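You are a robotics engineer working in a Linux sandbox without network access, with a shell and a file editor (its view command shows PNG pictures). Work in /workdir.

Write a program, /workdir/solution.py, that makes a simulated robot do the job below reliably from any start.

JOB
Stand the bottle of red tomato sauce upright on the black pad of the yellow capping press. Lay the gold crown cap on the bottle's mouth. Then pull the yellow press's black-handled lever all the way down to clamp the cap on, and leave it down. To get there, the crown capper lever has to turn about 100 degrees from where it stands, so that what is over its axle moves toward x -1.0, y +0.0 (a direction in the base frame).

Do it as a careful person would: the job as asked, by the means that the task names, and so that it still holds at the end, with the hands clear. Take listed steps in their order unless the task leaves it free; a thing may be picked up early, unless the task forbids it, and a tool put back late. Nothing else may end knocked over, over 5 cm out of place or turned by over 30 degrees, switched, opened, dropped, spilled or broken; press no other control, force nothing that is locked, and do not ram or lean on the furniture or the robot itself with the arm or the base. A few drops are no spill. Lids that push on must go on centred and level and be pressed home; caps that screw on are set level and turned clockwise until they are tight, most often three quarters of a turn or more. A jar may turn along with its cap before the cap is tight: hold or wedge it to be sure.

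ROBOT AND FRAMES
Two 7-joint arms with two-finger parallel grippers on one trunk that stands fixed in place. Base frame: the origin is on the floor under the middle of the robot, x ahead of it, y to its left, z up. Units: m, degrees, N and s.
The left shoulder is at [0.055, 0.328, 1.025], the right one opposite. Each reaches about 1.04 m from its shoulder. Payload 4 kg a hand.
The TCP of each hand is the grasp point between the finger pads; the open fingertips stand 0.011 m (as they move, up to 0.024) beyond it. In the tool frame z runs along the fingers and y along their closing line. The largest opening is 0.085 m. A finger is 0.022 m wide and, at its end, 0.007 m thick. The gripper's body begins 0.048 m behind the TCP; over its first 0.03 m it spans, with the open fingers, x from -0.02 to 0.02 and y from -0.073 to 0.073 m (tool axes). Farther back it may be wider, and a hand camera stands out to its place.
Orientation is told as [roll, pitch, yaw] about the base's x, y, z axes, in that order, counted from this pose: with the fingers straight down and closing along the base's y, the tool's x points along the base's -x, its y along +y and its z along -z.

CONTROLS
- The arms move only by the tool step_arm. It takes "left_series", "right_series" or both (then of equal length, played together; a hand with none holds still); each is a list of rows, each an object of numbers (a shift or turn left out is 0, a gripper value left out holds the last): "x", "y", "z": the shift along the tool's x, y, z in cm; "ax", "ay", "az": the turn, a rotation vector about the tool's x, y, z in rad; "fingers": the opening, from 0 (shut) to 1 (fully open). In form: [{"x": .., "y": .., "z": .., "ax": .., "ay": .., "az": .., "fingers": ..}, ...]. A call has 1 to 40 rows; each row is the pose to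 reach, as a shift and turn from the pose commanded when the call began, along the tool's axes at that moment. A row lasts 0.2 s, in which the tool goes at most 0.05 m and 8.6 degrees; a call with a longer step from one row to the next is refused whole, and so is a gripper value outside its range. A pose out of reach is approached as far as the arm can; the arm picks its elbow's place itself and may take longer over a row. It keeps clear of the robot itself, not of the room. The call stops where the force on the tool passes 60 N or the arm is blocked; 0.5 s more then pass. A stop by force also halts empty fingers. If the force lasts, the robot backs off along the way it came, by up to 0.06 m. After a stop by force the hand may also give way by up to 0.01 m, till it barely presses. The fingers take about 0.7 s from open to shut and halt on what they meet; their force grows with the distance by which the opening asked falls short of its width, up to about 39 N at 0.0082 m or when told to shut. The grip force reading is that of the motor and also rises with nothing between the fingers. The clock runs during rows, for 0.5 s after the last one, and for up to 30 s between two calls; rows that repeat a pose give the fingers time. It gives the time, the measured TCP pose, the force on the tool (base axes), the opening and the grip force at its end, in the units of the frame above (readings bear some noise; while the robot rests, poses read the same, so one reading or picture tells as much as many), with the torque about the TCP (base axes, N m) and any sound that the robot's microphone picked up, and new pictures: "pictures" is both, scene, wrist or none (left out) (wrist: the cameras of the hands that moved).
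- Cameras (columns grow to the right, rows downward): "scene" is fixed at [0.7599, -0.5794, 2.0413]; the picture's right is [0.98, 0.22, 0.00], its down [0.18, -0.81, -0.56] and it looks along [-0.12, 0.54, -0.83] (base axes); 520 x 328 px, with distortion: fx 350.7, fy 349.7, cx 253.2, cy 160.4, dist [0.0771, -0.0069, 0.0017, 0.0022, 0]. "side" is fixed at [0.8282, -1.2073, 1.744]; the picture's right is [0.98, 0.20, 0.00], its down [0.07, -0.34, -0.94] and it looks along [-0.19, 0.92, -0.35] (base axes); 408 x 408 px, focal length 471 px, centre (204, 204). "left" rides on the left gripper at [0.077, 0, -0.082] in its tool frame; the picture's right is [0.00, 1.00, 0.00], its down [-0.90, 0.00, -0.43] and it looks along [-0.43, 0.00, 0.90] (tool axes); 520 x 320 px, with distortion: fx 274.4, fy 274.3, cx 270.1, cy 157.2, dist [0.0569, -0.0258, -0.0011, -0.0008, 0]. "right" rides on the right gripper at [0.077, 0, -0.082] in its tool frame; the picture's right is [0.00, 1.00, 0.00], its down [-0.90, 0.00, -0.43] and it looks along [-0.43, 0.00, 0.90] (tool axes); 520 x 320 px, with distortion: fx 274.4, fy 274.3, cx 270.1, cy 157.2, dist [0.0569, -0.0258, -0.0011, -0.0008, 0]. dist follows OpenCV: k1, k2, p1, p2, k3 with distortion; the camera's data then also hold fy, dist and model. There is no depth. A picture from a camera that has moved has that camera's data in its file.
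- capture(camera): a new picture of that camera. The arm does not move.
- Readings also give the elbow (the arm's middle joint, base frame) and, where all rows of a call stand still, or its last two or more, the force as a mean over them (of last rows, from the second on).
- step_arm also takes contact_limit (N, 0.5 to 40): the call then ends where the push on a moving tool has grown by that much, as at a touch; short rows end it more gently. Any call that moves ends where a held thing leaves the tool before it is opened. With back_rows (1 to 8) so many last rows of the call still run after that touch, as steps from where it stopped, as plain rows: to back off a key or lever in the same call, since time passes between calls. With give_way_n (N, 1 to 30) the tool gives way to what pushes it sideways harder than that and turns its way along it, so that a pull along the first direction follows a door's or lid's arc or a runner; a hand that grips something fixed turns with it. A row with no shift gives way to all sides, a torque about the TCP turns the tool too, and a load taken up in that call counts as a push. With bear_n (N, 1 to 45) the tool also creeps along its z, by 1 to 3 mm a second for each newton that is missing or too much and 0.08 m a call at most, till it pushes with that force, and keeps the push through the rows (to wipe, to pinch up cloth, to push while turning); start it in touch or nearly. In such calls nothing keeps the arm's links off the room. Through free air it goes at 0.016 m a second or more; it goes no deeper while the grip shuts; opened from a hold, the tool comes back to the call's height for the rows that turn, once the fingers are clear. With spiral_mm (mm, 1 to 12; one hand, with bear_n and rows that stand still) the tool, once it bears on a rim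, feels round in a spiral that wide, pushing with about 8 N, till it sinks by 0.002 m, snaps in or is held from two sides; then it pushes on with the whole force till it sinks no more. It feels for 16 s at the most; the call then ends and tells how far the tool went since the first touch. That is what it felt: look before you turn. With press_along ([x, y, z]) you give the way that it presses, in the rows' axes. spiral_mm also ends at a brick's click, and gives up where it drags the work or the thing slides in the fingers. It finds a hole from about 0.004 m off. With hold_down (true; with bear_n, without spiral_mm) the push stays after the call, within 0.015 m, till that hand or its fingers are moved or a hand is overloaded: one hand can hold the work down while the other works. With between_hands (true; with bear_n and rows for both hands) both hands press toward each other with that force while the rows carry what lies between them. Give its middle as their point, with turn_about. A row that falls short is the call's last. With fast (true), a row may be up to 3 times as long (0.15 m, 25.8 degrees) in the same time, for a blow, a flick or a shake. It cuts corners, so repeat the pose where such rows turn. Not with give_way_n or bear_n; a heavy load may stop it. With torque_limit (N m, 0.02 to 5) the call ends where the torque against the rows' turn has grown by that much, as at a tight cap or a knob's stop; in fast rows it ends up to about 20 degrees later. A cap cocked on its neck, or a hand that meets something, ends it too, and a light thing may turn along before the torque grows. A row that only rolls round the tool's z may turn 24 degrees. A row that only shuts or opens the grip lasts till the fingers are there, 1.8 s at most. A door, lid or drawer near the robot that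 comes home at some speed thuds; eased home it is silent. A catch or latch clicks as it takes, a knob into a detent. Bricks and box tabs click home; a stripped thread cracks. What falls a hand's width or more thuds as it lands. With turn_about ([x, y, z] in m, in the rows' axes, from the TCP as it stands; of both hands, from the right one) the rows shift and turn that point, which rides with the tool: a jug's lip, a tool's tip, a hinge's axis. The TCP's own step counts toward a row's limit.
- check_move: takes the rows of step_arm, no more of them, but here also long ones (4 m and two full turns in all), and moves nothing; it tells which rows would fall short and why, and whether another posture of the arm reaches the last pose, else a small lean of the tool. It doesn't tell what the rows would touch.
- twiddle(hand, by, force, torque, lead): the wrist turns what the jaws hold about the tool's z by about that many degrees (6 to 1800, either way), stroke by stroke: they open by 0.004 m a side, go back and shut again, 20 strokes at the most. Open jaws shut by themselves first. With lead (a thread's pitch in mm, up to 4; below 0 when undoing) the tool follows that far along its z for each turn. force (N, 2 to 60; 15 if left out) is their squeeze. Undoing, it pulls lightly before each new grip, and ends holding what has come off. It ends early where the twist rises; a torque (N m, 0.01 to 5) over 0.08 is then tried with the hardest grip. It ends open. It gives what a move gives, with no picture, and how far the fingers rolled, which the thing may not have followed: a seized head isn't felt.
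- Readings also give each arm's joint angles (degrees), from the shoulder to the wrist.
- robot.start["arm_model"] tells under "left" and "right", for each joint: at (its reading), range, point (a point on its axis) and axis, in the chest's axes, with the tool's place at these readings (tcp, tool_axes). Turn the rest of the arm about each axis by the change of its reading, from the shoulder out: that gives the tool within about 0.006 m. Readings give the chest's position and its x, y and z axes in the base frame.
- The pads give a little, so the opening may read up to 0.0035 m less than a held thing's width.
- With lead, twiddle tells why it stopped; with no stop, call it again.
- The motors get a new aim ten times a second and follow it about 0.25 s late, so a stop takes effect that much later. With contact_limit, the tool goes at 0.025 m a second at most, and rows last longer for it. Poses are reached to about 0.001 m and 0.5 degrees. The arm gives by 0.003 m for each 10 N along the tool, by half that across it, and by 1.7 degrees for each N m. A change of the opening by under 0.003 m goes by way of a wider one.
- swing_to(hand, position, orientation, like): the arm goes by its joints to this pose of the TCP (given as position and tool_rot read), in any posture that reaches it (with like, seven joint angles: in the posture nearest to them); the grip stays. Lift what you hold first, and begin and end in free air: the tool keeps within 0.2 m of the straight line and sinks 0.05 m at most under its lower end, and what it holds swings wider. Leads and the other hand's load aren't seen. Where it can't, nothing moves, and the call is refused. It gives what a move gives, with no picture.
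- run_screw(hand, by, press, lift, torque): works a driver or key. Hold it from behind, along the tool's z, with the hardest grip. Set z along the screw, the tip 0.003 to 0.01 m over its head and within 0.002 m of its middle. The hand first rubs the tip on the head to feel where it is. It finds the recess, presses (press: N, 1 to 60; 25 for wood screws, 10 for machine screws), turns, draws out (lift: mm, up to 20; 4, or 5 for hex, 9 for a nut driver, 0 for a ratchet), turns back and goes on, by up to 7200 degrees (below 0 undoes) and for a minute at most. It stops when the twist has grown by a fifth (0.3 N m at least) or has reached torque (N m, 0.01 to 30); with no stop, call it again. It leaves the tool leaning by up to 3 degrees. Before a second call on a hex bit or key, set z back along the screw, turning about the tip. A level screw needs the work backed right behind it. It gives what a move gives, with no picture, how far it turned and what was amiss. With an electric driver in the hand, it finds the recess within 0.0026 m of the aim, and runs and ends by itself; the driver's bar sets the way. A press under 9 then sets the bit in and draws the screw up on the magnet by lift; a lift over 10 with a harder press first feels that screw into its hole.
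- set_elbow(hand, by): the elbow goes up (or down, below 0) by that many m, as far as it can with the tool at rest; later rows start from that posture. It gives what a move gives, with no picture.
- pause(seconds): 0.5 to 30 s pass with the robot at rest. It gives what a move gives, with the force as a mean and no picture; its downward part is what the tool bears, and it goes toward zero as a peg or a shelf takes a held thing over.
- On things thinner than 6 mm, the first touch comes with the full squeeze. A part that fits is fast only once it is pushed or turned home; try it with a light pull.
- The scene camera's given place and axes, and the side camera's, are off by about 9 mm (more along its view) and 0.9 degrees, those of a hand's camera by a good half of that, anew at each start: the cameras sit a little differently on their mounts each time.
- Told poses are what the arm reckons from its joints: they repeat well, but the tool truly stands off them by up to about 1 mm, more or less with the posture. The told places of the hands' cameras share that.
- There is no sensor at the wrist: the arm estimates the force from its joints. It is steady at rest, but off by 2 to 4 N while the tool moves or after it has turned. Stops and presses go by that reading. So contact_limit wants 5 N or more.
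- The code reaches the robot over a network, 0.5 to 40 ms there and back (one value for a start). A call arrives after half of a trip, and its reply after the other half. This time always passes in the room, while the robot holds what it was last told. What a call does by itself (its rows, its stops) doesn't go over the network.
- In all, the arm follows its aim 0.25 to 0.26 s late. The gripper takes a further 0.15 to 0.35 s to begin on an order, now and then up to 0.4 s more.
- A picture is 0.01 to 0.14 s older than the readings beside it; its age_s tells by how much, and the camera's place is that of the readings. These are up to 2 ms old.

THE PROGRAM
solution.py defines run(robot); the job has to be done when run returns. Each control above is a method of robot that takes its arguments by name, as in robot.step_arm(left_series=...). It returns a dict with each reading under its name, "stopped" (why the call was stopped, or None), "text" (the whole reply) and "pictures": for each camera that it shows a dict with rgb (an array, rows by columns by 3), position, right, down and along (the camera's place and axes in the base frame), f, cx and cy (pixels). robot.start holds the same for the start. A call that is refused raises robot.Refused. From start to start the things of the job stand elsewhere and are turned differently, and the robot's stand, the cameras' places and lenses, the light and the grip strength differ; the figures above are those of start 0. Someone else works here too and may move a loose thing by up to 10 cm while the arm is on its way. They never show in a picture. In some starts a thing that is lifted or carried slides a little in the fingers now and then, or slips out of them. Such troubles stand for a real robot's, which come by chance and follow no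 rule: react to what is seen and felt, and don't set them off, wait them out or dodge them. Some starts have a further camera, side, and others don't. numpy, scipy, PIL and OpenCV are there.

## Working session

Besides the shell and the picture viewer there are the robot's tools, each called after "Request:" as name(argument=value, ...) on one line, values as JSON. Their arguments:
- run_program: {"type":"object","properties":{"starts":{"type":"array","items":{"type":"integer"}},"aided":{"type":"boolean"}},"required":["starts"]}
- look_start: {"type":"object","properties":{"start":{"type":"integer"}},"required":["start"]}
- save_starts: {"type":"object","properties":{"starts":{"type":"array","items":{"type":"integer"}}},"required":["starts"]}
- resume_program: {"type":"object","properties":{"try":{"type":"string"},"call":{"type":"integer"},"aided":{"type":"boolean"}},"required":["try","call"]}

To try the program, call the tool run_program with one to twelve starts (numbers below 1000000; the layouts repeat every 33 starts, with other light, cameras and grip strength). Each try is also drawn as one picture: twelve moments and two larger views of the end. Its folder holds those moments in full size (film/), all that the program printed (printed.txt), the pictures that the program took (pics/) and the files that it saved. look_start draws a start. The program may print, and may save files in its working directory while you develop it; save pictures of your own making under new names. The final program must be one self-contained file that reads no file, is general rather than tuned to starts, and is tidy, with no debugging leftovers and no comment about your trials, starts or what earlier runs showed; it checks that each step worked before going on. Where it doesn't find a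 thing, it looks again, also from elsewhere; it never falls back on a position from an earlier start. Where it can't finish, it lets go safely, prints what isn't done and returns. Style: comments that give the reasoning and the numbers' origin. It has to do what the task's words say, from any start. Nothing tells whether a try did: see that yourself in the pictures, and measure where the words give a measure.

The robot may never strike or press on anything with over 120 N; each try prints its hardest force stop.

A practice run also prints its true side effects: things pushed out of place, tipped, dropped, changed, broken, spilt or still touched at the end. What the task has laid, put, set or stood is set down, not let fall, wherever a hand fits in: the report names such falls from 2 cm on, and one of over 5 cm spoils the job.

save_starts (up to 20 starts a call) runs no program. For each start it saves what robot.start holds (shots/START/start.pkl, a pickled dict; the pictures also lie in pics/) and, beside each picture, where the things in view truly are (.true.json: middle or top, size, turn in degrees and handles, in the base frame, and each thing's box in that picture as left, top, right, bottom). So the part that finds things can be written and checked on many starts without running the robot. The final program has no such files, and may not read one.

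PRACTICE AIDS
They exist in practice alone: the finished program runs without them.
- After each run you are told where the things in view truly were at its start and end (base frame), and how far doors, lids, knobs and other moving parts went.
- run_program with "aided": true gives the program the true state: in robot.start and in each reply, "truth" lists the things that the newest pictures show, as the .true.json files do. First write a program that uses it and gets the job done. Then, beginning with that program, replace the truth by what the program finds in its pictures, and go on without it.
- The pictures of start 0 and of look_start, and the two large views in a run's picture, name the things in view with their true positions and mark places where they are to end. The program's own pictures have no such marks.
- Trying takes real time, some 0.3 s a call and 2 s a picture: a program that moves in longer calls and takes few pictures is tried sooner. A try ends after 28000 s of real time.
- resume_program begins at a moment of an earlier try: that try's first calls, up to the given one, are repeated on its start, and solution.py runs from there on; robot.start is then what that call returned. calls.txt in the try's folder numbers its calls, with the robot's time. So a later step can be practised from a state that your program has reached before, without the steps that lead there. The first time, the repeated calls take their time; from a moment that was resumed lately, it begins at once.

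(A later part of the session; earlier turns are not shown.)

Request:
run_program(starts=[3003,3004,3005,3006,3007,3008,3009,3010,3011,3012,3013,3014])

```text
start 3003: the program ran to its end; ended at 257 s after 156 calls; force stops 0; side effects: none; picture: runs/063_start3003/film.png
truly, at the start (base frame, m): sauce bottle middle [0.773, -0.282, 0.97], turned -47.0 degrees; capper bottle stand top [0.786, -0.09, 0.87], turned -90.0 degrees; crown cap middle [0.693, 0.232, 0.863], turned 123.0 degrees; first sauce bottle mouth top [0.773, -0.282, 1.08], turned -47.0 degrees; crown capper lever middle [0.84, -0.134, 1.407], turned to 0.0 degrees (shut 0.0, open 105.0); preserve jar middle [0.321, 0.766, 1.17], turned 2.0 degrees
truly, at the end (base frame, m): sauce bottle middle [0.785, -0.091, 0.98], turned -77.0 degrees; capper bottle stand top [0.786, -0.09, 0.87], turned -90.0 degrees; crown cap middle [-29.1, 37.8, -99.997], turned 124.0 degrees; first sauce bottle mouth top [0.785, -0.091, 1.09], turned -77.0 degrees; crown capper lever middle [0.649, -0.134, 1.247], turned to 103.2 degrees (shut 0.0, open 105.0); preserve jar middle [0.321, 0.766, 1.17], turned 2.0 degrees
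truly, parts that move: crown capper lever turns from 0 (shut) to 105 (open) degrees: 0 at the start, 0 to 103.3 on the way, 103.2 at the end; crown capper ram slides from 0 (shut) to 88 (open) mm: 0 at the start, 0 to 86.5 on the way, 86.5 at the end; bottle corker ram slides from 0 (shut) to 100 (open) mm: 0 at the start, 0 to 0 on the way, 0 at the end; bottling bench cap drawer slides from 0 (shut) to 234 (open) mm: 0 at the start, 0 to 0 on the way, 0 at the end; bottle corker lever turns from 0 (shut) to 105 (open) degrees: 0 at the start, 0 to 0 on the way, 0 at the end; bottling bench cork drawer slides from 0 (shut) to 234 (open) mm: 0 at the start, 0 to 0 on the way, 0 at the end

start 3004: the program ran to its end; ended at 383 s after 219 calls; force stops 0; side effects: none; picture: runs/063_start3004/film.png
truly, at the start (base frame, m): sauce bottle middle [0.616, -0.115, 0.97], turned 1.0 degrees; capper bottle stand top [0.81, -0.089, 0.87], turned -135.0 degrees; crown cap middle [0.889, 0.22, 0.863], turned 128.0 degrees; first sauce bottle mouth top [0.616, -0.115, 1.08], turned 1.0 degrees; crown capper lever middle [0.817, -0.158, 1.407], turned to 0.0 degrees (shut 0.0, open 105.0); brass weight middle [0.45, -0.379, 0.891], turned -135.0 degrees; brass weight middle [0.4, -0.429, 0.883], turned -135.0 degrees; brass weight middle [0.361, -0.467, 0.878], turned -135.0 degrees; brass weight middle [0.33, -0.499, 0.874], turned -135.0 degrees; brass weight middle [0.301, -0.528, 0.871], turned -135.0 degrees; left balance pan middle [0.581, -0.602, 0.966], slid to 0.0 (shut 0.0, open 0.02); bottling bench label drawer middle [0.369, -0.496, 0.752], slid to 0.0 (shut 0.0, open 0.234); balance beam middle [0.493, -0.691, 0.934], turned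 to 0.0 degrees (shut 0.0, open 8.0); soap block middle [0.188, -0.626, 0.879], turned -55.0 degrees
truly, at the end (base frame, m): sauce bottle middle [0.811, -0.089, 0.98], turned 16.0 degrees; capper bottle stand top [0.81, -0.089, 0.87], turned -135.0 degrees; crown cap middle [6.47, 47.836, -99.997], turned 116.0 degrees; first sauce bottle mouth top [0.811, -0.089, 1.09], turned 16.0 degrees; crown capper lever middle [0.683, -0.024, 1.247], turned to 103.2 degrees (shut 0.0, open 105.0); brass weight middle [0.45, -0.379, 0.891], turned -135.0 degrees; brass weight middle [0.4, -0.429, 0.883], turned -135.0 degrees; brass weight middle [0.361, -0.467, 0.878], turned -135.0 degrees; brass weight middle [0.33, -0.499, 0.874], turned -135.0 degrees; brass weight middle [0.301, -0.528, 0.871], turned -135.0 degrees; left balance pan middle [0.581, -0.602, 0.966], slid to 0.0 (shut 0.0, open 0.02); bottling bench label drawer middle [0.369, -0.496, 0.752], slid to 0.0 (shut 0.0, open 0.234); balance beam middle [0.493, -0.691, 0.934], turned to 0.0 degrees (shut 0.0, open 8.0); soap block middle [0.188, -0.626, 0.879], turned -55.0 degrees
truly, parts that move: crown capper lever turns from 0 (shut) to 105 (open) degrees: 0 at the start, 0 to 103.3 on the way, 103.2 at the end; left balance pan slides from 0 (shut) to 20 (open) mm: 0 at the start, 0 to 0 on the way, 0 at the end; bottling bench label drawer slides from 0 (shut) to 234 (open) mm: 0 at the start, 0 to 0 on the way, 0 at the end; balance beam turns from 0 (shut) to 8 (open) degrees: 0 at the start, 0 to 0 on the way, 0 at the end; crown capper ram slides from 0 (shut) to 88 (open) mm: 0 at the start, 0 to 86.5 on the way, 86.5 at the end; bottle corker ram slides from 0 (shut) to 100 (open) mm: 0 at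 the start, 0 to 0 on the way, 0 at the end; bottling bench cap drawer slides from 0 (shut) to 234 (open) mm: 0 at the start, 0 to 0 on the way, 0 at the end; bottle corker lever turns from 0 (shut) to 105 (open) degrees: 0 at the start, 0 to 0 on the way, 0 at the end

start 3005: the program ran to its end; ended at 205 s after 137 calls; force stops 0; side effects: none; picture: runs/063_start3005/film.png
truly, at the start (base frame, m): sauce bottle middle [0.686, 0.206, 0.97], turned -82.0 degrees; capper bottle stand top [0.586, 0.56, 0.87], turned -90.0 degrees; crown cap middle [0.445, 0.683, 0.863], turned 130.0 degrees; first sauce bottle mouth top [0.686, 0.206, 1.08], turned -82.0 degrees; crown capper lever middle [0.64, 0.516, 1.407], turned to 0.0 degrees (shut 0.0, open 105.0); soap block middle [0.526, -0.26, 0.879], turned -10.0 degrees; crown capper ram middle [0.586, 0.56, 1.243], slid to 0.0 (shut 0.0, open 0.088); brass weight middle [0.486, -0.15, 0.868], turned -90.0 degrees; brass weight middle [0.536, 0.1, 0.891], turned -90.0 degrees; brass weight middle [0.536, -0.11, 0.871], turned -90.0 degrees; brass weight middle [0.536, -0.07, 0.874], turned -90.0 degrees; bottling bench cap drawer middle [0.561, 0.4, 0.752], slid to 0.0 (shut 0.0, open 0.234); brass weight middle [0.536, 0.03, 0.883], turned -90.0 degrees; brass weight middle [0.536, -0.025, 0.878], turned -90.0 degrees
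truly, at the end (base frame, m): sauce bottle middle [0.586, 0.56, 0.98], turned -58.0 degrees; capper bottle stand top [0.586, 0.56, 0.87], turned -90.0 degrees; crown cap middle [-29.3, 38.45, -99.997], turned 135.0 degrees; first sauce bottle mouth top [0.586, 0.56, 1.09], turned -58.0 degrees; crown capper lever middle [0.449, 0.516, 1.247], turned to 103.2 degrees (shut 0.0, open 105.0); soap block middle [0.526, -0.26, 0.879], turned -10.0 degrees; crown capper ram middle [0.586, 0.56, 1.156], slid to 0.0865 (shut 0.0, open 0.088); wine tap middle [0.579, -0.6, 1.118], turned to 0.0 degrees (shut 0.0, open 90.0); brass weight middle [0.486, -0.15, 0.868], turned -90.0 degrees; brass weight middle [0.536, 0.1, 0.891], turned -90.0 degrees; brass weight middle [0.536, -0.11, 0.871], turned -90.0 degrees; brass weight middle [0.536, -0.07, 0.874], turned -90.0 degrees; bottling bench cap drawer middle [0.561, 0.4, 0.752], slid to 0.0 (shut 0.0, open 0.234); brass weight middle [0.536, 0.03, 0.883], turned -90.0 degrees; brass weight middle [0.536, -0.025, 0.878], turned -90.0 degrees
truly, parts that move: crown capper lever turns from 0 (shut) to 105 (open) degrees: 0 at the start, 0 to 103.3 on the way, 103.2 at the end; crown capper ram slides from 0 (shut) to 88 (open) mm: 0 at the start, 0 to 86.5 on the way, 86.5 at the end; bottling bench cap drawer slides from 0 (shut) to 234 (open) mm: 0 at the start, 0 to 0 on the way, 0 at the end; bottle corker ram slides from 0 (shut) to 100 (open) mm: 0 at the start, 0 to 0 on the way, 0 at the end; left balance pan slides from 0 (shut) to 20 (open) mm: 0 at the start, 0 to 0 on the way, 0 at the end; bottling bench cork drawer slides from 0 (shut) to 234 (open) mm: 0 at the start, 0 to 0 on the way, 0 at the end; wine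 tap turns from 0 (shut) to 90 (open) degrees: 0 at the start, 0 to 0 on the way, 0 at the end; balance beam turns from 0 (shut) to 8 (open) degrees: 0 at the start, 0 to 0 on the way, 0 at the end

start 3006: the program ran to its end; ended at 316 s after 180 calls; force stops 0; side effects: none; picture: runs/063_start3006/film.png
truly, at the start (base frame, m): sauce bottle middle [0.898, -0.204, 0.97], turned -88.0 degrees; capper bottle stand top [0.736, -0.04, 0.87], turned -90.0 degrees; crown cap middle [0.887, 0.147, 0.863], turned 157.0 degrees; first sauce bottle mouth top [0.898, -0.204, 1.08], turned -88.0 degrees; crown capper lever middle [0.79, -0.084, 1.407], turned to 0.0 degrees (shut 0.0, open 105.0); brass weight middle [0.686, -0.5, 0.891], turned -90.0 degrees
truly, at the end (base frame, m): sauce bottle middle [0.736, -0.039, 0.98], turned -88.0 degrees; capper bottle stand top [0.736, -0.04, 0.87], turned -90.0 degrees; crown cap middle [-29.15, 37.85, -99.997], turned 108.0 degrees; first sauce bottle mouth top [0.736, -0.039, 1.09], turned -88.0 degrees; crown capper lever middle [0.599, -0.084, 1.247], turned to 103.2 degrees (shut 0.0, open 105.0); brass weight middle [0.686, -0.5, 0.891], turned -90.0 degrees
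truly, parts that move: crown capper lever turns from 0 (shut) to 105 (open) degrees: 0 at the start, 0 to 103.3 on the way, 103.2 at the end; crown capper ram slides from 0 (shut) to 88 (open) mm: 0 at the start, 0 to 86.5 on the way, 86.5 at the end; bottle corker ram slides from 0 (shut) to 100 (open) mm: 0 at the start, 0 to 0 on the way, 0 at the end; bottling bench cap drawer slides from 0 (shut) to 234 (open) mm: 0 at the start, 0 to 0 on the way, 0 at the end; bottle corker lever turns from 0 (shut) to 105 (open) degrees: 0 at the start, 0 to 0 on the way, 0 at the end; bottling bench cork drawer slides from 0 (shut) to 234 (open) mm: 0 at the start, 0 to 0 on the way, 0 at the end; left balance pan slides from 0 (shut) to 20 (open) mm: 0 at the start, 0 to 0 on the way, 0 at the end

start 3007: the program ran to its end; ended at 230 s after 132 calls; force stops 0; side effects: none; picture: runs/063_start3007/film.png
truly, at the start (base frame, m): sauce bottle middle [0.534, 0.455, 0.97], turned 71.0 degrees; capper bottle stand top [0.586, 0.56, 0.87], turned -90.0 degrees; crown cap middle [0.464, 0.62, 0.863], turned -11.0 degrees; first sauce bottle mouth top [0.534, 0.455, 1.08], turned 71.0 degrees; crown capper lever middle [0.64, 0.516, 1.407], turned to 0.0 degrees (shut 0.0, open 105.0); soap block middle [0.526, -0.26, 0.879], turned -10.0 degrees; brass weight middle [0.486, -0.15, 0.868], turned -90.0 degrees; brass weight middle [0.536, -0.11, 0.871], turned -90.0 degrees; brass weight middle [0.536, -0.07, 0.874], turned -90.0 degrees; brass weight middle [0.536, -0.025, 0.878], turned -90.0 degrees; crown capper ram middle [0.586, 0.56, 1.243], slid to 0.0 (shut 0.0, open 0.088)
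truly, at the end (base frame, m): sauce bottle middle [0.587, 0.56, 0.98], turned 96.0 degrees; capper bottle stand top [0.586, 0.56, 0.87], turned -90.0 degrees; crown cap middle [-29.3, 38.45, -99.997], turned -12.0 degrees; first sauce bottle mouth top [0.587, 0.56, 1.09], turned 96.0 degrees; crown capper lever middle [0.449, 0.516, 1.247], turned to 103.2 degrees (shut 0.0, open 105.0); soap block middle [0.526, -0.26, 0.879], turned -10.0 degrees; wine tap middle [0.579, -0.6, 1.118], turned to 0.0 degrees (shut 0.0, open 90.0); brass weight middle [0.486, -0.15, 0.868], turned -90.0 degrees; brass weight middle [0.536, -0.11, 0.871], turned -90.0 degrees; brass weight middle [0.536, -0.07, 0.874], turned -90.0 degrees; brass weight middle [0.536, -0.025, 0.878], turned -90.0 degrees; crown capper ram middle [0.586, 0.56, 1.156], slid to 0.0865 (shut 0.0, open 0.088)
truly, parts that move: crown capper lever turns from 0 (shut) to 105 (open) degrees: 0 at the start, 0 to 103.3 on the way, 103.2 at the end; crown capper ram slides from 0 (shut) to 88 (open) mm: 0 at the start, 0 to 86.5 on the way, 86.5 at the end; bottle corker ram slides from 0 (shut) to 100 (open) mm: 0 at the start, 0 to 0 on the way, 0 at the end; bottling bench cap drawer slides from 0 (shut) to 234 (open) mm: 0 at the start, 0 to 0 on the way, 0 at the end; bottling bench cork drawer slides from 0 (shut) to 234 (open) mm: 0 at the start, 0 to 0 on the way, 0 at the end; bottle corker lever turns from 0 (shut) to 105 (open) degrees: 0 at the start, 0 to 0 on the way, 0 at the end; wine tap turns from 0 (shut) to 90 (open) degrees: 0 at the start, 0 to 0 on the way, 0 at the end

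start 3008: the program ran to its end; ended at 400 s after 277 calls; force stops 0; side effects: none; picture: runs/063_start3008/film.png
truly, at the start (base frame, m): sauce bottle middle [0.761, -0.257, 0.97], turned 28.0 degrees; capper bottle stand top [0.786, 0.11, 0.87], turned -90.0 degrees; crown cap middle [0.893, 0.221, 0.863], turned -53.0 degrees; first sauce bottle mouth top [0.761, -0.257, 1.08], turned 28.0 degrees; crown capper lever middle [0.84, 0.066, 1.407], turned to 0.0 degrees (shut 0.0, open 105.0); brass weight middle [0.736, -0.35, 0.891], turned -90.0 degrees; brass weight middle [0.736, -0.42, 0.883], turned -90.0 degrees
truly, at the end (base frame, m): sauce bottle middle [0.787, 0.109, 0.98], turned 37.0 degrees; capper bottle stand top [0.786, 0.11, 0.87], turned -90.0 degrees; crown cap middle [-29.1, 38.0, -99.997], turned -41.0 degrees; first sauce bottle mouth top [0.787, 0.109, 1.09], turned 37.0 degrees; crown capper lever middle [0.649, 0.066, 1.247], turned to 103.2 degrees (shut 0.0, open 105.0); bottle corker lever middle [0.845, 0.326, 1.551], turned to 0.0 degrees (shut 0.0, open 105.0); bottle corker ram middle [0.786, 0.37, 1.398], slid to 0.0 (shut 0.0, open 0.1); brass weight middle [0.736, -0.35, 0.891], turned -90.0 degrees; brass weight middle [0.736, -0.42, 0.883], turned -90.0 degrees
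truly, parts that move: crown capper lever turns from 0 (shut) to 105 (open) degrees: 0 at the start, 0 to 103.3 on the way, 103.2 at the end; crown capper ram slides from 0 (shut) to 88 (open) mm: 0 at the start, 0 to 86.5 on the way, 86.5 at the end; bottle corker ram slides from 0 (shut) to 100 (open) mm: 0 at the start, 0 to 0 on the way, 0 at the end; bottling bench cork drawer slides from 0 (shut) to 234 (open) mm: 0 at the start, 0 to 0 on the way, 0 at the end; bottling bench cap drawer slides from 0 (shut) to 234 (open) mm: 0 at the start, 0 to 0 on the way, 0 at the end; bottle corker lever turns from 0 (shut) to 105 (open) degrees: 0 at the start, 0 to 0 on the way, 0 at the end; left balance pan slides from 0 (shut) to 20 (open) mm: 0 at the start, 0 to 0 on the way, 0 at the end; bottling bench label drawer slides from 0 (shut) to 234 (open) mm: 0 at the start, 0 to 0 on the way, 0 at the end

start 3009: the program ran to its end; ended at 250 s after 165 calls; force stops 0; side effects: none; picture: runs/063_start3009/film.png
truly, at the start (base frame, m): sauce bottle middle [0.296, -0.565, 0.97], turned -39.0 degrees; capper bottle stand top [0.56, -0.686, 0.87], turned 180.0 degrees; crown cap middle [0.498, -0.556, 0.863], turned 174.0 degrees; first sauce bottle mouth top [0.296, -0.565, 1.08], turned -39.0 degrees; crown capper lever middle [0.516, -0.74, 1.407], turned to 0.0 degrees (shut 0.0, open 105.0); brass weight middle [0.1, -0.636, 0.891], turned 180.0 degrees; brass weight middle [0.03, -0.636, 0.883], turned -180.0 degrees; left balance pan middle [0.035, -0.886, 0.966], slid to 0.0 (shut 0.0, open 0.02); brass weight middle [-0.025, -0.636, 0.878], turned 180.0 degrees; balance beam middle [-0.09, -0.887, 0.934], turned to 0.0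 degrees (shut 0.0, open 8.0); crown capper ram middle [0.56, -0.686, 1.243], slid to 0.0 (shut 0.0, open 0.088); bottling bench label drawer middle [-0.04, -0.661, 0.752], slid to 0.0 (shut 0.0, open 0.234); bottling bench cap drawer middle [0.4, -0.661, 0.752], slid to 0.0 (shut 0.0, open 0.234)
truly, at the end (base frame, m): sauce bottle middle [0.56, -0.687, 0.98], turned -25.0 degrees; capper bottle stand top [0.56, -0.686, 0.87], turned 180.0 degrees; crown cap middle [38.45, 29.2, -99.997], turned 174.0 degrees; first sauce bottle mouth top [0.56, -0.687, 1.09], turned -25.0 degrees; crown capper lever middle [0.516, -0.549, 1.247], turned to 103.2 degrees (shut 0.0, open 105.0); crown capper ram middle [0.56, -0.686, 1.156], slid to 0.0865 (shut 0.0, open 0.088)
truly, parts that move: crown capper lever turns from 0 (shut) to 105 (open) degrees: 0 at the start, 0 to 103.3 on the way, 103.2 at the end; left balance pan slides from 0 (shut) to 20 (open) mm: 0 at the start, 0 to 0 on the way, 0 at the end; balance beam turns from 0 (shut) to 8 (open) degrees: 0 at the start, 0 to 0 on the way, 0 at the end; crown capper ram slides from 0 (shut) to 88 (open) mm: 0 at the start, 0 to 86.5 on the way, 86.5 at the end; bottling bench label drawer slides from 0 (shut) to 234 (open) mm: 0 at the start, 0 to 0 on the way, 0 at the end; bottling bench cap drawer slides from 0 (shut) to 234 (open) mm: 0 at the start, 0 to 0 on the way, 0 at the end; bottle corker ram slides from 0 (shut) to 100 (open) mm: 0 at the start, 0 to 0 on the way, 0 at the end; bottle corker lever turns from 0 (shut) to 105 (open) degrees: 0 at the start, 0 to 0 on the way, 0 at the end

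start 3010: the program ran to its end; ended at 355 s after 207 calls; force stops 0; side effects: none; picture: runs/063_start3010/film.png
truly, at the start (base frame, m): sauce bottle middle [0.591, -0.317, 0.97], turned -135.0 degrees; capper bottle stand top [0.846, -0.054, 0.87], turned -135.0 degrees; crown cap middle [0.86, 0.076, 0.863], turned -97.0 degrees; first sauce bottle mouth top [0.591, -0.317, 1.08], turned -135.0 degrees; crown capper lever middle [0.852, -0.123, 1.407], turned to 0.0 degrees (shut 0.0, open 105.0); brass weight middle [0.436, -0.393, 0.883], turned -135.0 degrees; brass weight middle [0.485, -0.344, 0.891], turned -135.0 degrees; brass weight middle [0.397, -0.432, 0.878], turned -135.0 degrees; brass weight middle [0.365, -0.464, 0.874], turned -135.0 degrees; brass weight middle [0.337, -0.492, 0.871], turned -135.0 degrees; brass weight middle [0.273, -0.485, 0.868], turned -135.0 degrees; left balance pan middle [0.616, -0.566, 0.966], slid to 0.0 (shut 0.0, open 0.02); soap block middle [0.223, -0.591, 0.879], turned -55.0 degrees; bottling bench label drawer middle [0.404, -0.46, 0.752], slid to 0.0 (shut 0.0, open 0.234); balance beam middle [0.528, -0.655, 0.934], turned to 0.0 degrees (shut 0.0, open 8.0); right balance pan middle [0.439, -0.743, 0.966], slid to 0.0 (shut 0.0, open 0.02)
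truly, at the end (base frame, m): sauce bottle middle [0.846, -0.053, 0.98], turned -106.0 degrees; capper bottle stand top [0.846, -0.054, 0.87], turned -135.0 degrees; crown cap middle [6.505, 47.871, -99.997], turned -106.0 degrees; first sauce bottle mouth top [0.846, -0.053, 1.09], turned -106.0 degrees; crown capper lever middle [0.718, 0.012, 1.247], turned to 103.2 degrees (shut 0.0, open 105.0); brass weight middle [0.436, -0.393, 0.883], turned -135.0 degrees; brass weight middle [0.485, -0.344, 0.891], turned -135.0 degrees; brass weight middle [0.397, -0.432, 0.878], turned -135.0 degrees; brass weight middle [0.365, -0.464, 0.874], turned -135.0 degrees; brass weight middle [0.337, -0.492, 0.871], turned -135.0 degrees; brass weight middle [0.273, -0.485, 0.868], turned -135.0 degrees; left balance pan middle [0.616, -0.566, 0.966], slid to 0.0 (shut 0.0, open 0.02); soap block middle [0.223, -0.591, 0.879], turned -55.0 degrees; bottling bench label drawer middle [0.404, -0.46, 0.752], slid to 0.0 (shut 0.0, open 0.234); balance beam middle [0.528, -0.655, 0.934], turned to 0.0 degrees (shut 0.0, open 8.0); right balance pan middle [0.439, -0.743, 0.966], slid to 0.0 (shut 0.0, open 0.02)
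truly, parts that move: crown capper lever turns from 0 (shut) to 105 (open) degrees: 0 at the start, 0 to 103.3 on the way, 103.2 at the end; left balance pan slides from 0 (shut) to 20 (open) mm: 0 at the start, 0 to 0 on the way, 0 at the end; bottling bench label drawer slides from 0 (shut) to 234 (open) mm: 0 at the start, 0 to 0 on the way, 0 at the end; balance beam turns from 0 (shut) to 8 (open) degrees: 0 at the start, 0 to 0 on the way, 0 at the end; right balance pan slides from 0 (shut) to 20 (open) mm: 0 at the start, 0 to 0 on the way, 0 at the end; crown capper ram slides from 0 (shut) to 88 (open) mm: 0 at the start, 0 to 86.5 on the way, 86.5 at the end; bottle corker ram slides from 0 (shut) to 100 (open) mm: 0 at the start, 0 to 0 on the way, 0 at the end; bottle corker lever turns from 0 (shut) to 105 (open) degrees: 0 at the start, 0 to 0 on the way, 0 at the end

start 3011: the program ran to its end; ended at 238 s after 160 calls; force stops 0; side effects: none; picture: runs/063_start3011/film.png
truly, at the start (base frame, m): sauce bottle middle [0.655, 0.267, 0.97], turned -153.0 degrees; capper bottle stand top [0.586, 0.61, 0.87], turned -90.0 degrees; crown cap middle [0.437, 0.594, 0.863], turned -100.0 degrees; first sauce bottle mouth top [0.655, 0.267, 1.08], turned -153.0 degrees; crown capper lever middle [0.64, 0.566, 1.407], turned to 0.0 degrees (shut 0.0, open 105.0); wine tap middle [0.579, -0.55, 1.118], turned to 0.0 degrees (shut 0.0, open 90.0); soap block middle [0.526, -0.21, 0.879], turned -10.0 degrees; brass weight middle [0.536, 0.15, 0.891], turned -90.0 degrees; crown capper ram middle [0.586, 0.61, 1.243], slid to 0.0 (shut 0.0, open 0.088); brass weight middle [0.486, -0.1, 0.868], turned -90.0 degrees; brass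 weight middle [0.536, 0.08, 0.883], turned -90.0 degrees; brass weight middle [0.536, -0.06, 0.871], turned -90.0 degrees; brass weight middle [0.536, 0.025, 0.878], turned -90.0 degrees; bottling bench cap drawer middle [0.561, 0.45, 0.752], slid to 0.0 (shut 0.0, open 0.234); brass weight middle [0.536, -0.02, 0.874], turned -90.0 degrees
truly, at the end (base frame, m): sauce bottle middle [0.587, 0.61, 0.98], turned -108.0 degrees; capper bottle stand top [0.586, 0.61, 0.87], turned -90.0 degrees; crown cap middle [-29.3, 38.5, -99.997], turned -105.0 degrees; first sauce bottle mouth top [0.587, 0.61, 1.09], turned -108.0 degrees; crown capper lever middle [0.449, 0.566, 1.247], turned to 103.2 degrees (shut 0.0, open 105.0); wine tap middle [0.579, -0.55, 1.118], turned to 0.0 degrees (shut 0.0, open 90.0); soap block middle [0.526, -0.21, 0.879], turned -10.0 degrees; brass weight middle [0.536, 0.15, 0.891], turned -90.0 degrees; crown capper ram middle [0.586, 0.61, 1.156], slid to 0.0865 (shut 0.0, open 0.088); brass weight middle [0.486, -0.1, 0.868], turned -90.0 degrees; brass weight middle [0.536, 0.08, 0.883], turned -90.0 degrees; brass weight middle [0.536, -0.06, 0.871], turned -90.0 degrees; brass weight middle [0.536, 0.025, 0.878], turned -90.0 degrees; bottling bench cap drawer middle [0.561, 0.45, 0.752], slid to 0.0 (shut 0.0, open 0.234); brass weight middle [0.536, -0.02, 0.874], turned -90.0 degrees
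truly, parts that move: crown capper lever turns from 0 (shut) to 105 (open) degrees: 0 at the start, 0 to 103.3 on the way, 103.2 at the end; wine tap turns from 0 (shut) to 90 (open) degrees: 0 at the start, 0 to 0 on the way, 0 at the end; crown capper ram slides from 0 (shut) to 88 (open) mm: 0 at the start, 0 to 86.5 on the way, 86.5 at the end; bottling bench cap drawer slides from 0 (shut) to 234 (open) mm: 0 at the start, 0 to 0 on the way, 0 at the end; bottle corker ram slides from 0 (shut) to 100 (open) mm: 0 at the start, 0 to 0 on the way, 0 at the end; left balance pan slides from 0 (shut) to 20 (open) mm: 0 at the start, 0 to 0 on the way, 0 at the end; bottling bench cork drawer slides from 0 (shut) to 234 (open) mm: 0 at the start, 0 to 0 on the way, 0 at the end; bottle corker lever turns from 0 (shut) to 105 (open) degrees: 0 at the start, 0 to 0 on the way, 0 at the end

start 3012: the program ran to its end; ended at 310 s after 180 calls; force stops 0; side effects: none; picture: runs/063_start3012/film.png
truly, at the start (base frame, m): sauce bottle middle [0.788, -0.321, 0.97], turned -16.0 degrees; capper bottle stand top [0.846, -0.054, 0.87], turned -135.0 degrees; crown cap middle [0.911, 0.124, 0.863], turned 22.0 degrees; first sauce bottle mouth top [0.788, -0.321, 1.08], turned -16.0 degrees; crown capper lever middle [0.852, -0.123, 1.407], turned to 0.0 degrees (shut 0.0, open 105.0); brass weight middle [0.436, -0.393, 0.883], turned -135.0 degrees; brass weight middle [0.485, -0.344, 0.891], turned -135.0 degrees; brass weight middle [0.397, -0.432, 0.878], turned -135.0 degrees; brass weight middle [0.365, -0.464, 0.874], turned -135.0 degrees; brass weight middle [0.337, -0.492, 0.871], turned -135.0 degrees; brass weight middle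 [0.273, -0.485, 0.868], turned -135.0 degrees; left balance pan middle [0.616, -0.566, 0.966], slid to 0.0 (shut 0.0, open 0.02); soap block middle [0.223, -0.591, 0.879], turned -55.0 degrees; bottling bench label drawer middle [0.404, -0.46, 0.752], slid to 0.0 (shut 0.0, open 0.234); balance beam middle [0.528, -0.655, 0.934], turned to 0.0 degrees (shut 0.0, open 8.0); right balance pan middle [0.439, -0.743, 0.966], slid to 0.0 (shut 0.0, open 0.02)
truly, at the end (base frame, m): sauce bottle middle [0.845, -0.054, 0.98], turned -16.0 degrees; capper bottle stand top [0.846, -0.054, 0.87], turned -135.0 degrees; crown cap middle [6.505, 47.871, -99.997], turned 16.0 degrees; first sauce bottle mouth top [0.845, -0.054, 1.09], turned -16.0 degrees; crown capper lever middle [0.718, 0.012, 1.247], turned to 103.2 degrees (shut 0.0, open 105.0); brass weight middle [0.436, -0.393, 0.883], turned -135.0 degrees; brass weight middle [0.485, -0.344, 0.891], turned -135.0 degrees; brass weight middle [0.397, -0.432, 0.878], turned -135.0 degrees; brass weight middle [0.365, -0.464, 0.874], turned -135.0 degrees; brass weight middle [0.337, -0.492, 0.871], turned -135.0 degrees; brass weight middle [0.273, -0.485, 0.868], turned -135.0 degrees; left balance pan middle [0.616, -0.566, 0.966], slid to 0.0 (shut 0.0, open 0.02); soap block middle [0.223, -0.591, 0.879], turned -55.0 degrees; bottling bench label drawer middle [0.404, -0.46, 0.752], slid to 0.0 (shut 0.0, open 0.234); balance beam middle [0.528, -0.655, 0.934], turned to 0.0 degrees (shut 0.0, open 8.0); right balance pan middle [0.439, -0.743, 0.966], slid to 0.0 (shut 0.0, open 0.02)
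truly, parts that move: crown capper lever turns from 0 (shut) to 105 (open) degrees: 0 at the start, 0 to 103.3 on the way, 103.2 at the end; left balance pan slides from 0 (shut) to 20 (open) mm: 0 at the start, 0 to 0 on the way, 0 at the end; bottling bench label drawer slides from 0 (shut) to 234 (open) mm: 0 at the start, 0 to 0 on the way, 0 at the end; balance beam turns from 0 (shut) to 8 (open) degrees: 0 at the start, 0 to 0 on the way, 0 at the end; right balance pan slides from 0 (shut) to 20 (open) mm: 0 at the start, 0 to 0 on the way, 0 at the end; crown capper ram slides from 0 (shut) to 88 (open) mm: 0 at the start, 0 to 86.5 on the way, 86.5 at the end; bottle corker ram slides from 0 (shut) to 100 (open) mm: 0 at the start, 0 to 0 on the way, 0 at the end; bottle corker lever turns from 0 (shut) to 105 (open) degrees: 0 at the start, 0 to 0 on the way, 0 at the end

start 3013: the program ran to its end; ended at 311 s after 177 calls; force stops 0; side effects: none; picture: runs/063_start3013/film.png
truly, at the start (base frame, m): sauce bottle middle [0.898, -0.237, 0.97], turned -32.0 degrees; capper bottle stand top [0.736, 0.16, 0.87], turned -90.0 degrees; crown cap middle [0.642, 0.232, 0.863], turned -5.0 degrees; first sauce bottle mouth top [0.898, -0.237, 1.08], turned -32.0 degrees; crown capper lever middle [0.79, 0.116, 1.407], turned to 0.0 degrees (shut 0.0, open 105.0); brass weight middle [0.686, -0.3, 0.891], turned -90.0 degrees; brass weight middle [0.686, -0.37, 0.883], turned -90.0 degrees; brass weight middle [0.686, -0.425, 0.878], turned -90.0 degrees; crown capper ram middle [0.736, 0.16, 1.243], slid to 0.0 (shut 0.0, open 0.088); brass weight middle [0.686, -0.47, 0.874], turned -90.0 degrees; brass weight middle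 [0.686, -0.51, 0.871], turned -90.0 degrees
truly, at the end (base frame, m): sauce bottle middle [0.733, 0.162, 0.98], turned 28.0 degrees; capper bottle stand top [0.736, 0.16, 0.87], turned -90.0 degrees; crown cap middle [-29.15, 38.05, -99.997], turned -11.0 degrees; first sauce bottle mouth top [0.733, 0.162, 1.09], turned 28.0 degrees; crown capper lever middle [0.599, 0.116, 1.247], turned to 103.2 degrees (shut 0.0, open 105.0); brass weight middle [0.686, -0.3, 0.891], turned -90.0 degrees; brass weight middle [0.686, -0.37, 0.883], turned -90.0 degrees; crown capper ram middle [0.736, 0.16, 1.156], slid to 0.0865 (shut 0.0, open 0.088); brass weight middle [0.686, -0.425, 0.878], turned -90.0 degrees; brass weight middle [0.686, -0.47, 0.874], turned -90.0 degrees; brass weight middle [0.636, -0.55, 0.868], turned -90.0 degrees; brass weight middle [0.686, -0.51, 0.871], turned -90.0 degrees
truly, parts that move: crown capper lever turns from 0 (shut) to 105 (open) degrees: 0 at the start, 0 to 103.3 on the way, 103.2 at the end; crown capper ram slides from 0 (shut) to 88 (open) mm: 0 at the start, 0 to 86.5 on the way, 86.5 at the end; bottle corker ram slides from 0 (shut) to 100 (open) mm: 0 at the start, 0 to 0 on the way, 0 at the end; bottle corker lever turns from 0 (shut) to 105 (open) degrees: 0 at the start, 0 to 0 on the way, 0 at the end; bottling bench cap drawer slides from 0 (shut) to 234 (open) mm: 0 at the start, 0 to 0 on the way, 0 at the end; left balance pan slides from 0 (shut) to 20 (open) mm: 0 at the start, 0 to 0 on the way, 0 at the end; bottling bench label drawer slides from 0 (shut) to 234 (open) mm: 0 at the start, 0 to 0 on the way, 0 at the end; balance beam turns from 0 (shut) to 8 (open) degrees: 0 at the start, 0 to 0 on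 the way, 0 at the end

start 3014: the program ran to its end; ended at 250 s after 161 calls; force stops 0; side effects: none; picture: runs/063_start3014/film.png
truly, at the start (base frame, m): sauce bottle middle [0.782, 0.176, 0.97], turned 31.0 degrees; capper bottle stand top [0.686, 0.56, 0.87], turned -90.0 degrees; crown cap middle [0.546, 0.621, 0.863], turned 16.0 degrees; first sauce bottle mouth top [0.782, 0.176, 1.08], turned 31.0 degrees; crown capper lever middle [0.74, 0.516, 1.407], turned to 0.0 degrees (shut 0.0, open 105.0); soap block middle [0.626, -0.26, 0.879], turned -10.0 degrees; crown capper ram middle [0.686, 0.56, 1.243], slid to 0.0 (shut 0.0, open 0.088); wine tap middle [0.679, -0.6, 1.118], turned to 0.0 degrees (shut 0.0, open 90.0); brass weight middle [0.636, 0.1, 0.891], turned -90.0 degrees
truly, at the end (base frame, m): sauce bottle middle [0.687, 0.561, 0.98], turned 60.0 degrees; capper bottle stand top [0.686, 0.56, 0.87], turned -90.0 degrees; crown cap middle [-29.2, 38.45, -99.997], turned 21.0 degrees; first sauce bottle mouth top [0.687, 0.561, 1.09], turned 60.0 degrees; crown capper lever middle [0.549, 0.516, 1.247], turned to 103.2 degrees (shut 0.0, open 105.0); soap block middle [0.626, -0.26, 0.879], turned -10.0 degrees; crown capper ram middle [0.686, 0.56, 1.156], slid to 0.0865 (shut 0.0, open 0.088); wine tap middle [0.679, -0.6, 1.118], turned to 0.0 degrees (shut 0.0, open 90.0); brass weight middle [0.636, 0.1, 0.891], turned -90.0 degrees
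truly, parts that move: crown capper lever turns from 0 (shut) to 105 (open) degrees: 0 at the start, 0 to 103.3 on the way, 103.2 at the end; crown capper ram slides from 0 (shut) to 88 (open) mm: 0 at the start, 0 to 86.5 on the way, 86.5 at the end; wine tap turns from 0 (shut) to 90 (open) degrees: 0 at the start, 0 to 0 on the way, 0 at the end; bottling bench cap drawer slides from 0 (shut) to 234 (open) mm: 0 at the start, 0 to 0 on the way, 0 at the end; bottle corker ram slides from 0 (shut) to 100 (open) mm: 0 at the start, 0 to 0 on the way, 0 at the end; bottle corker lever turns from 0 (shut) to 105 (open) degrees: 0 at the start, 0 to 0 on the way, 0 at the end; bottling bench cork drawer slides from 0 (shut) to 234 (open) mm: 0 at the start, 0 to 0 on the way, 0 at the end; bottling bench label drawer slides from 0 (shut) to 234 (open) mm: 0 at the start, 0 to 0 on the way, 0 at the end
```

```bash
cd /workdir; cmp solution.py dev/old/clean_v11.py && echo same_as_v11; for d in runs/063_start*; do echo "$d: $(wc -c < $d/printed.txt) bytes: $(head -c 300 $d/printed.txt)"; done; ls runs/063_start3013; ls runs/063_start3013/film; tail -5 runs/063_start3013/calls.txt
```

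```text
same_as_v11
runs/063_start3003: 0 bytes: 
runs/063_start3004: 0 bytes: 
runs/063_start3005: 0 bytes: 
runs/063_start3006: 0 bytes: 
runs/063_start3007: 0 bytes: 
runs/063_start3008: 0 bytes: 
runs/063_start3009: 0 bytes: 
runs/063_start3010: 0 bytes: 
runs/063_start3011: 0 bytes: 
runs/063_start3012: 0 bytes: 
runs/063_start3013: 0 bytes: 
runs/063_start3014: 0 bytes: 
calls.txt
film
film.png
pics
printed.txt
solution.py
00_0s.png
01_21s.png
02_45s.png
03_64s.png
04_82s.png
05_108s.png
06_127s.png
07_159s.png
08_186s.png
09_219s.png
10_276s.png
11_311s.png
173 299.3 s step_arm
174 302.5 s swing_to
175 305.7 s swing_to
176 308.9 s swing_to
177 311.2 s swing_to
```

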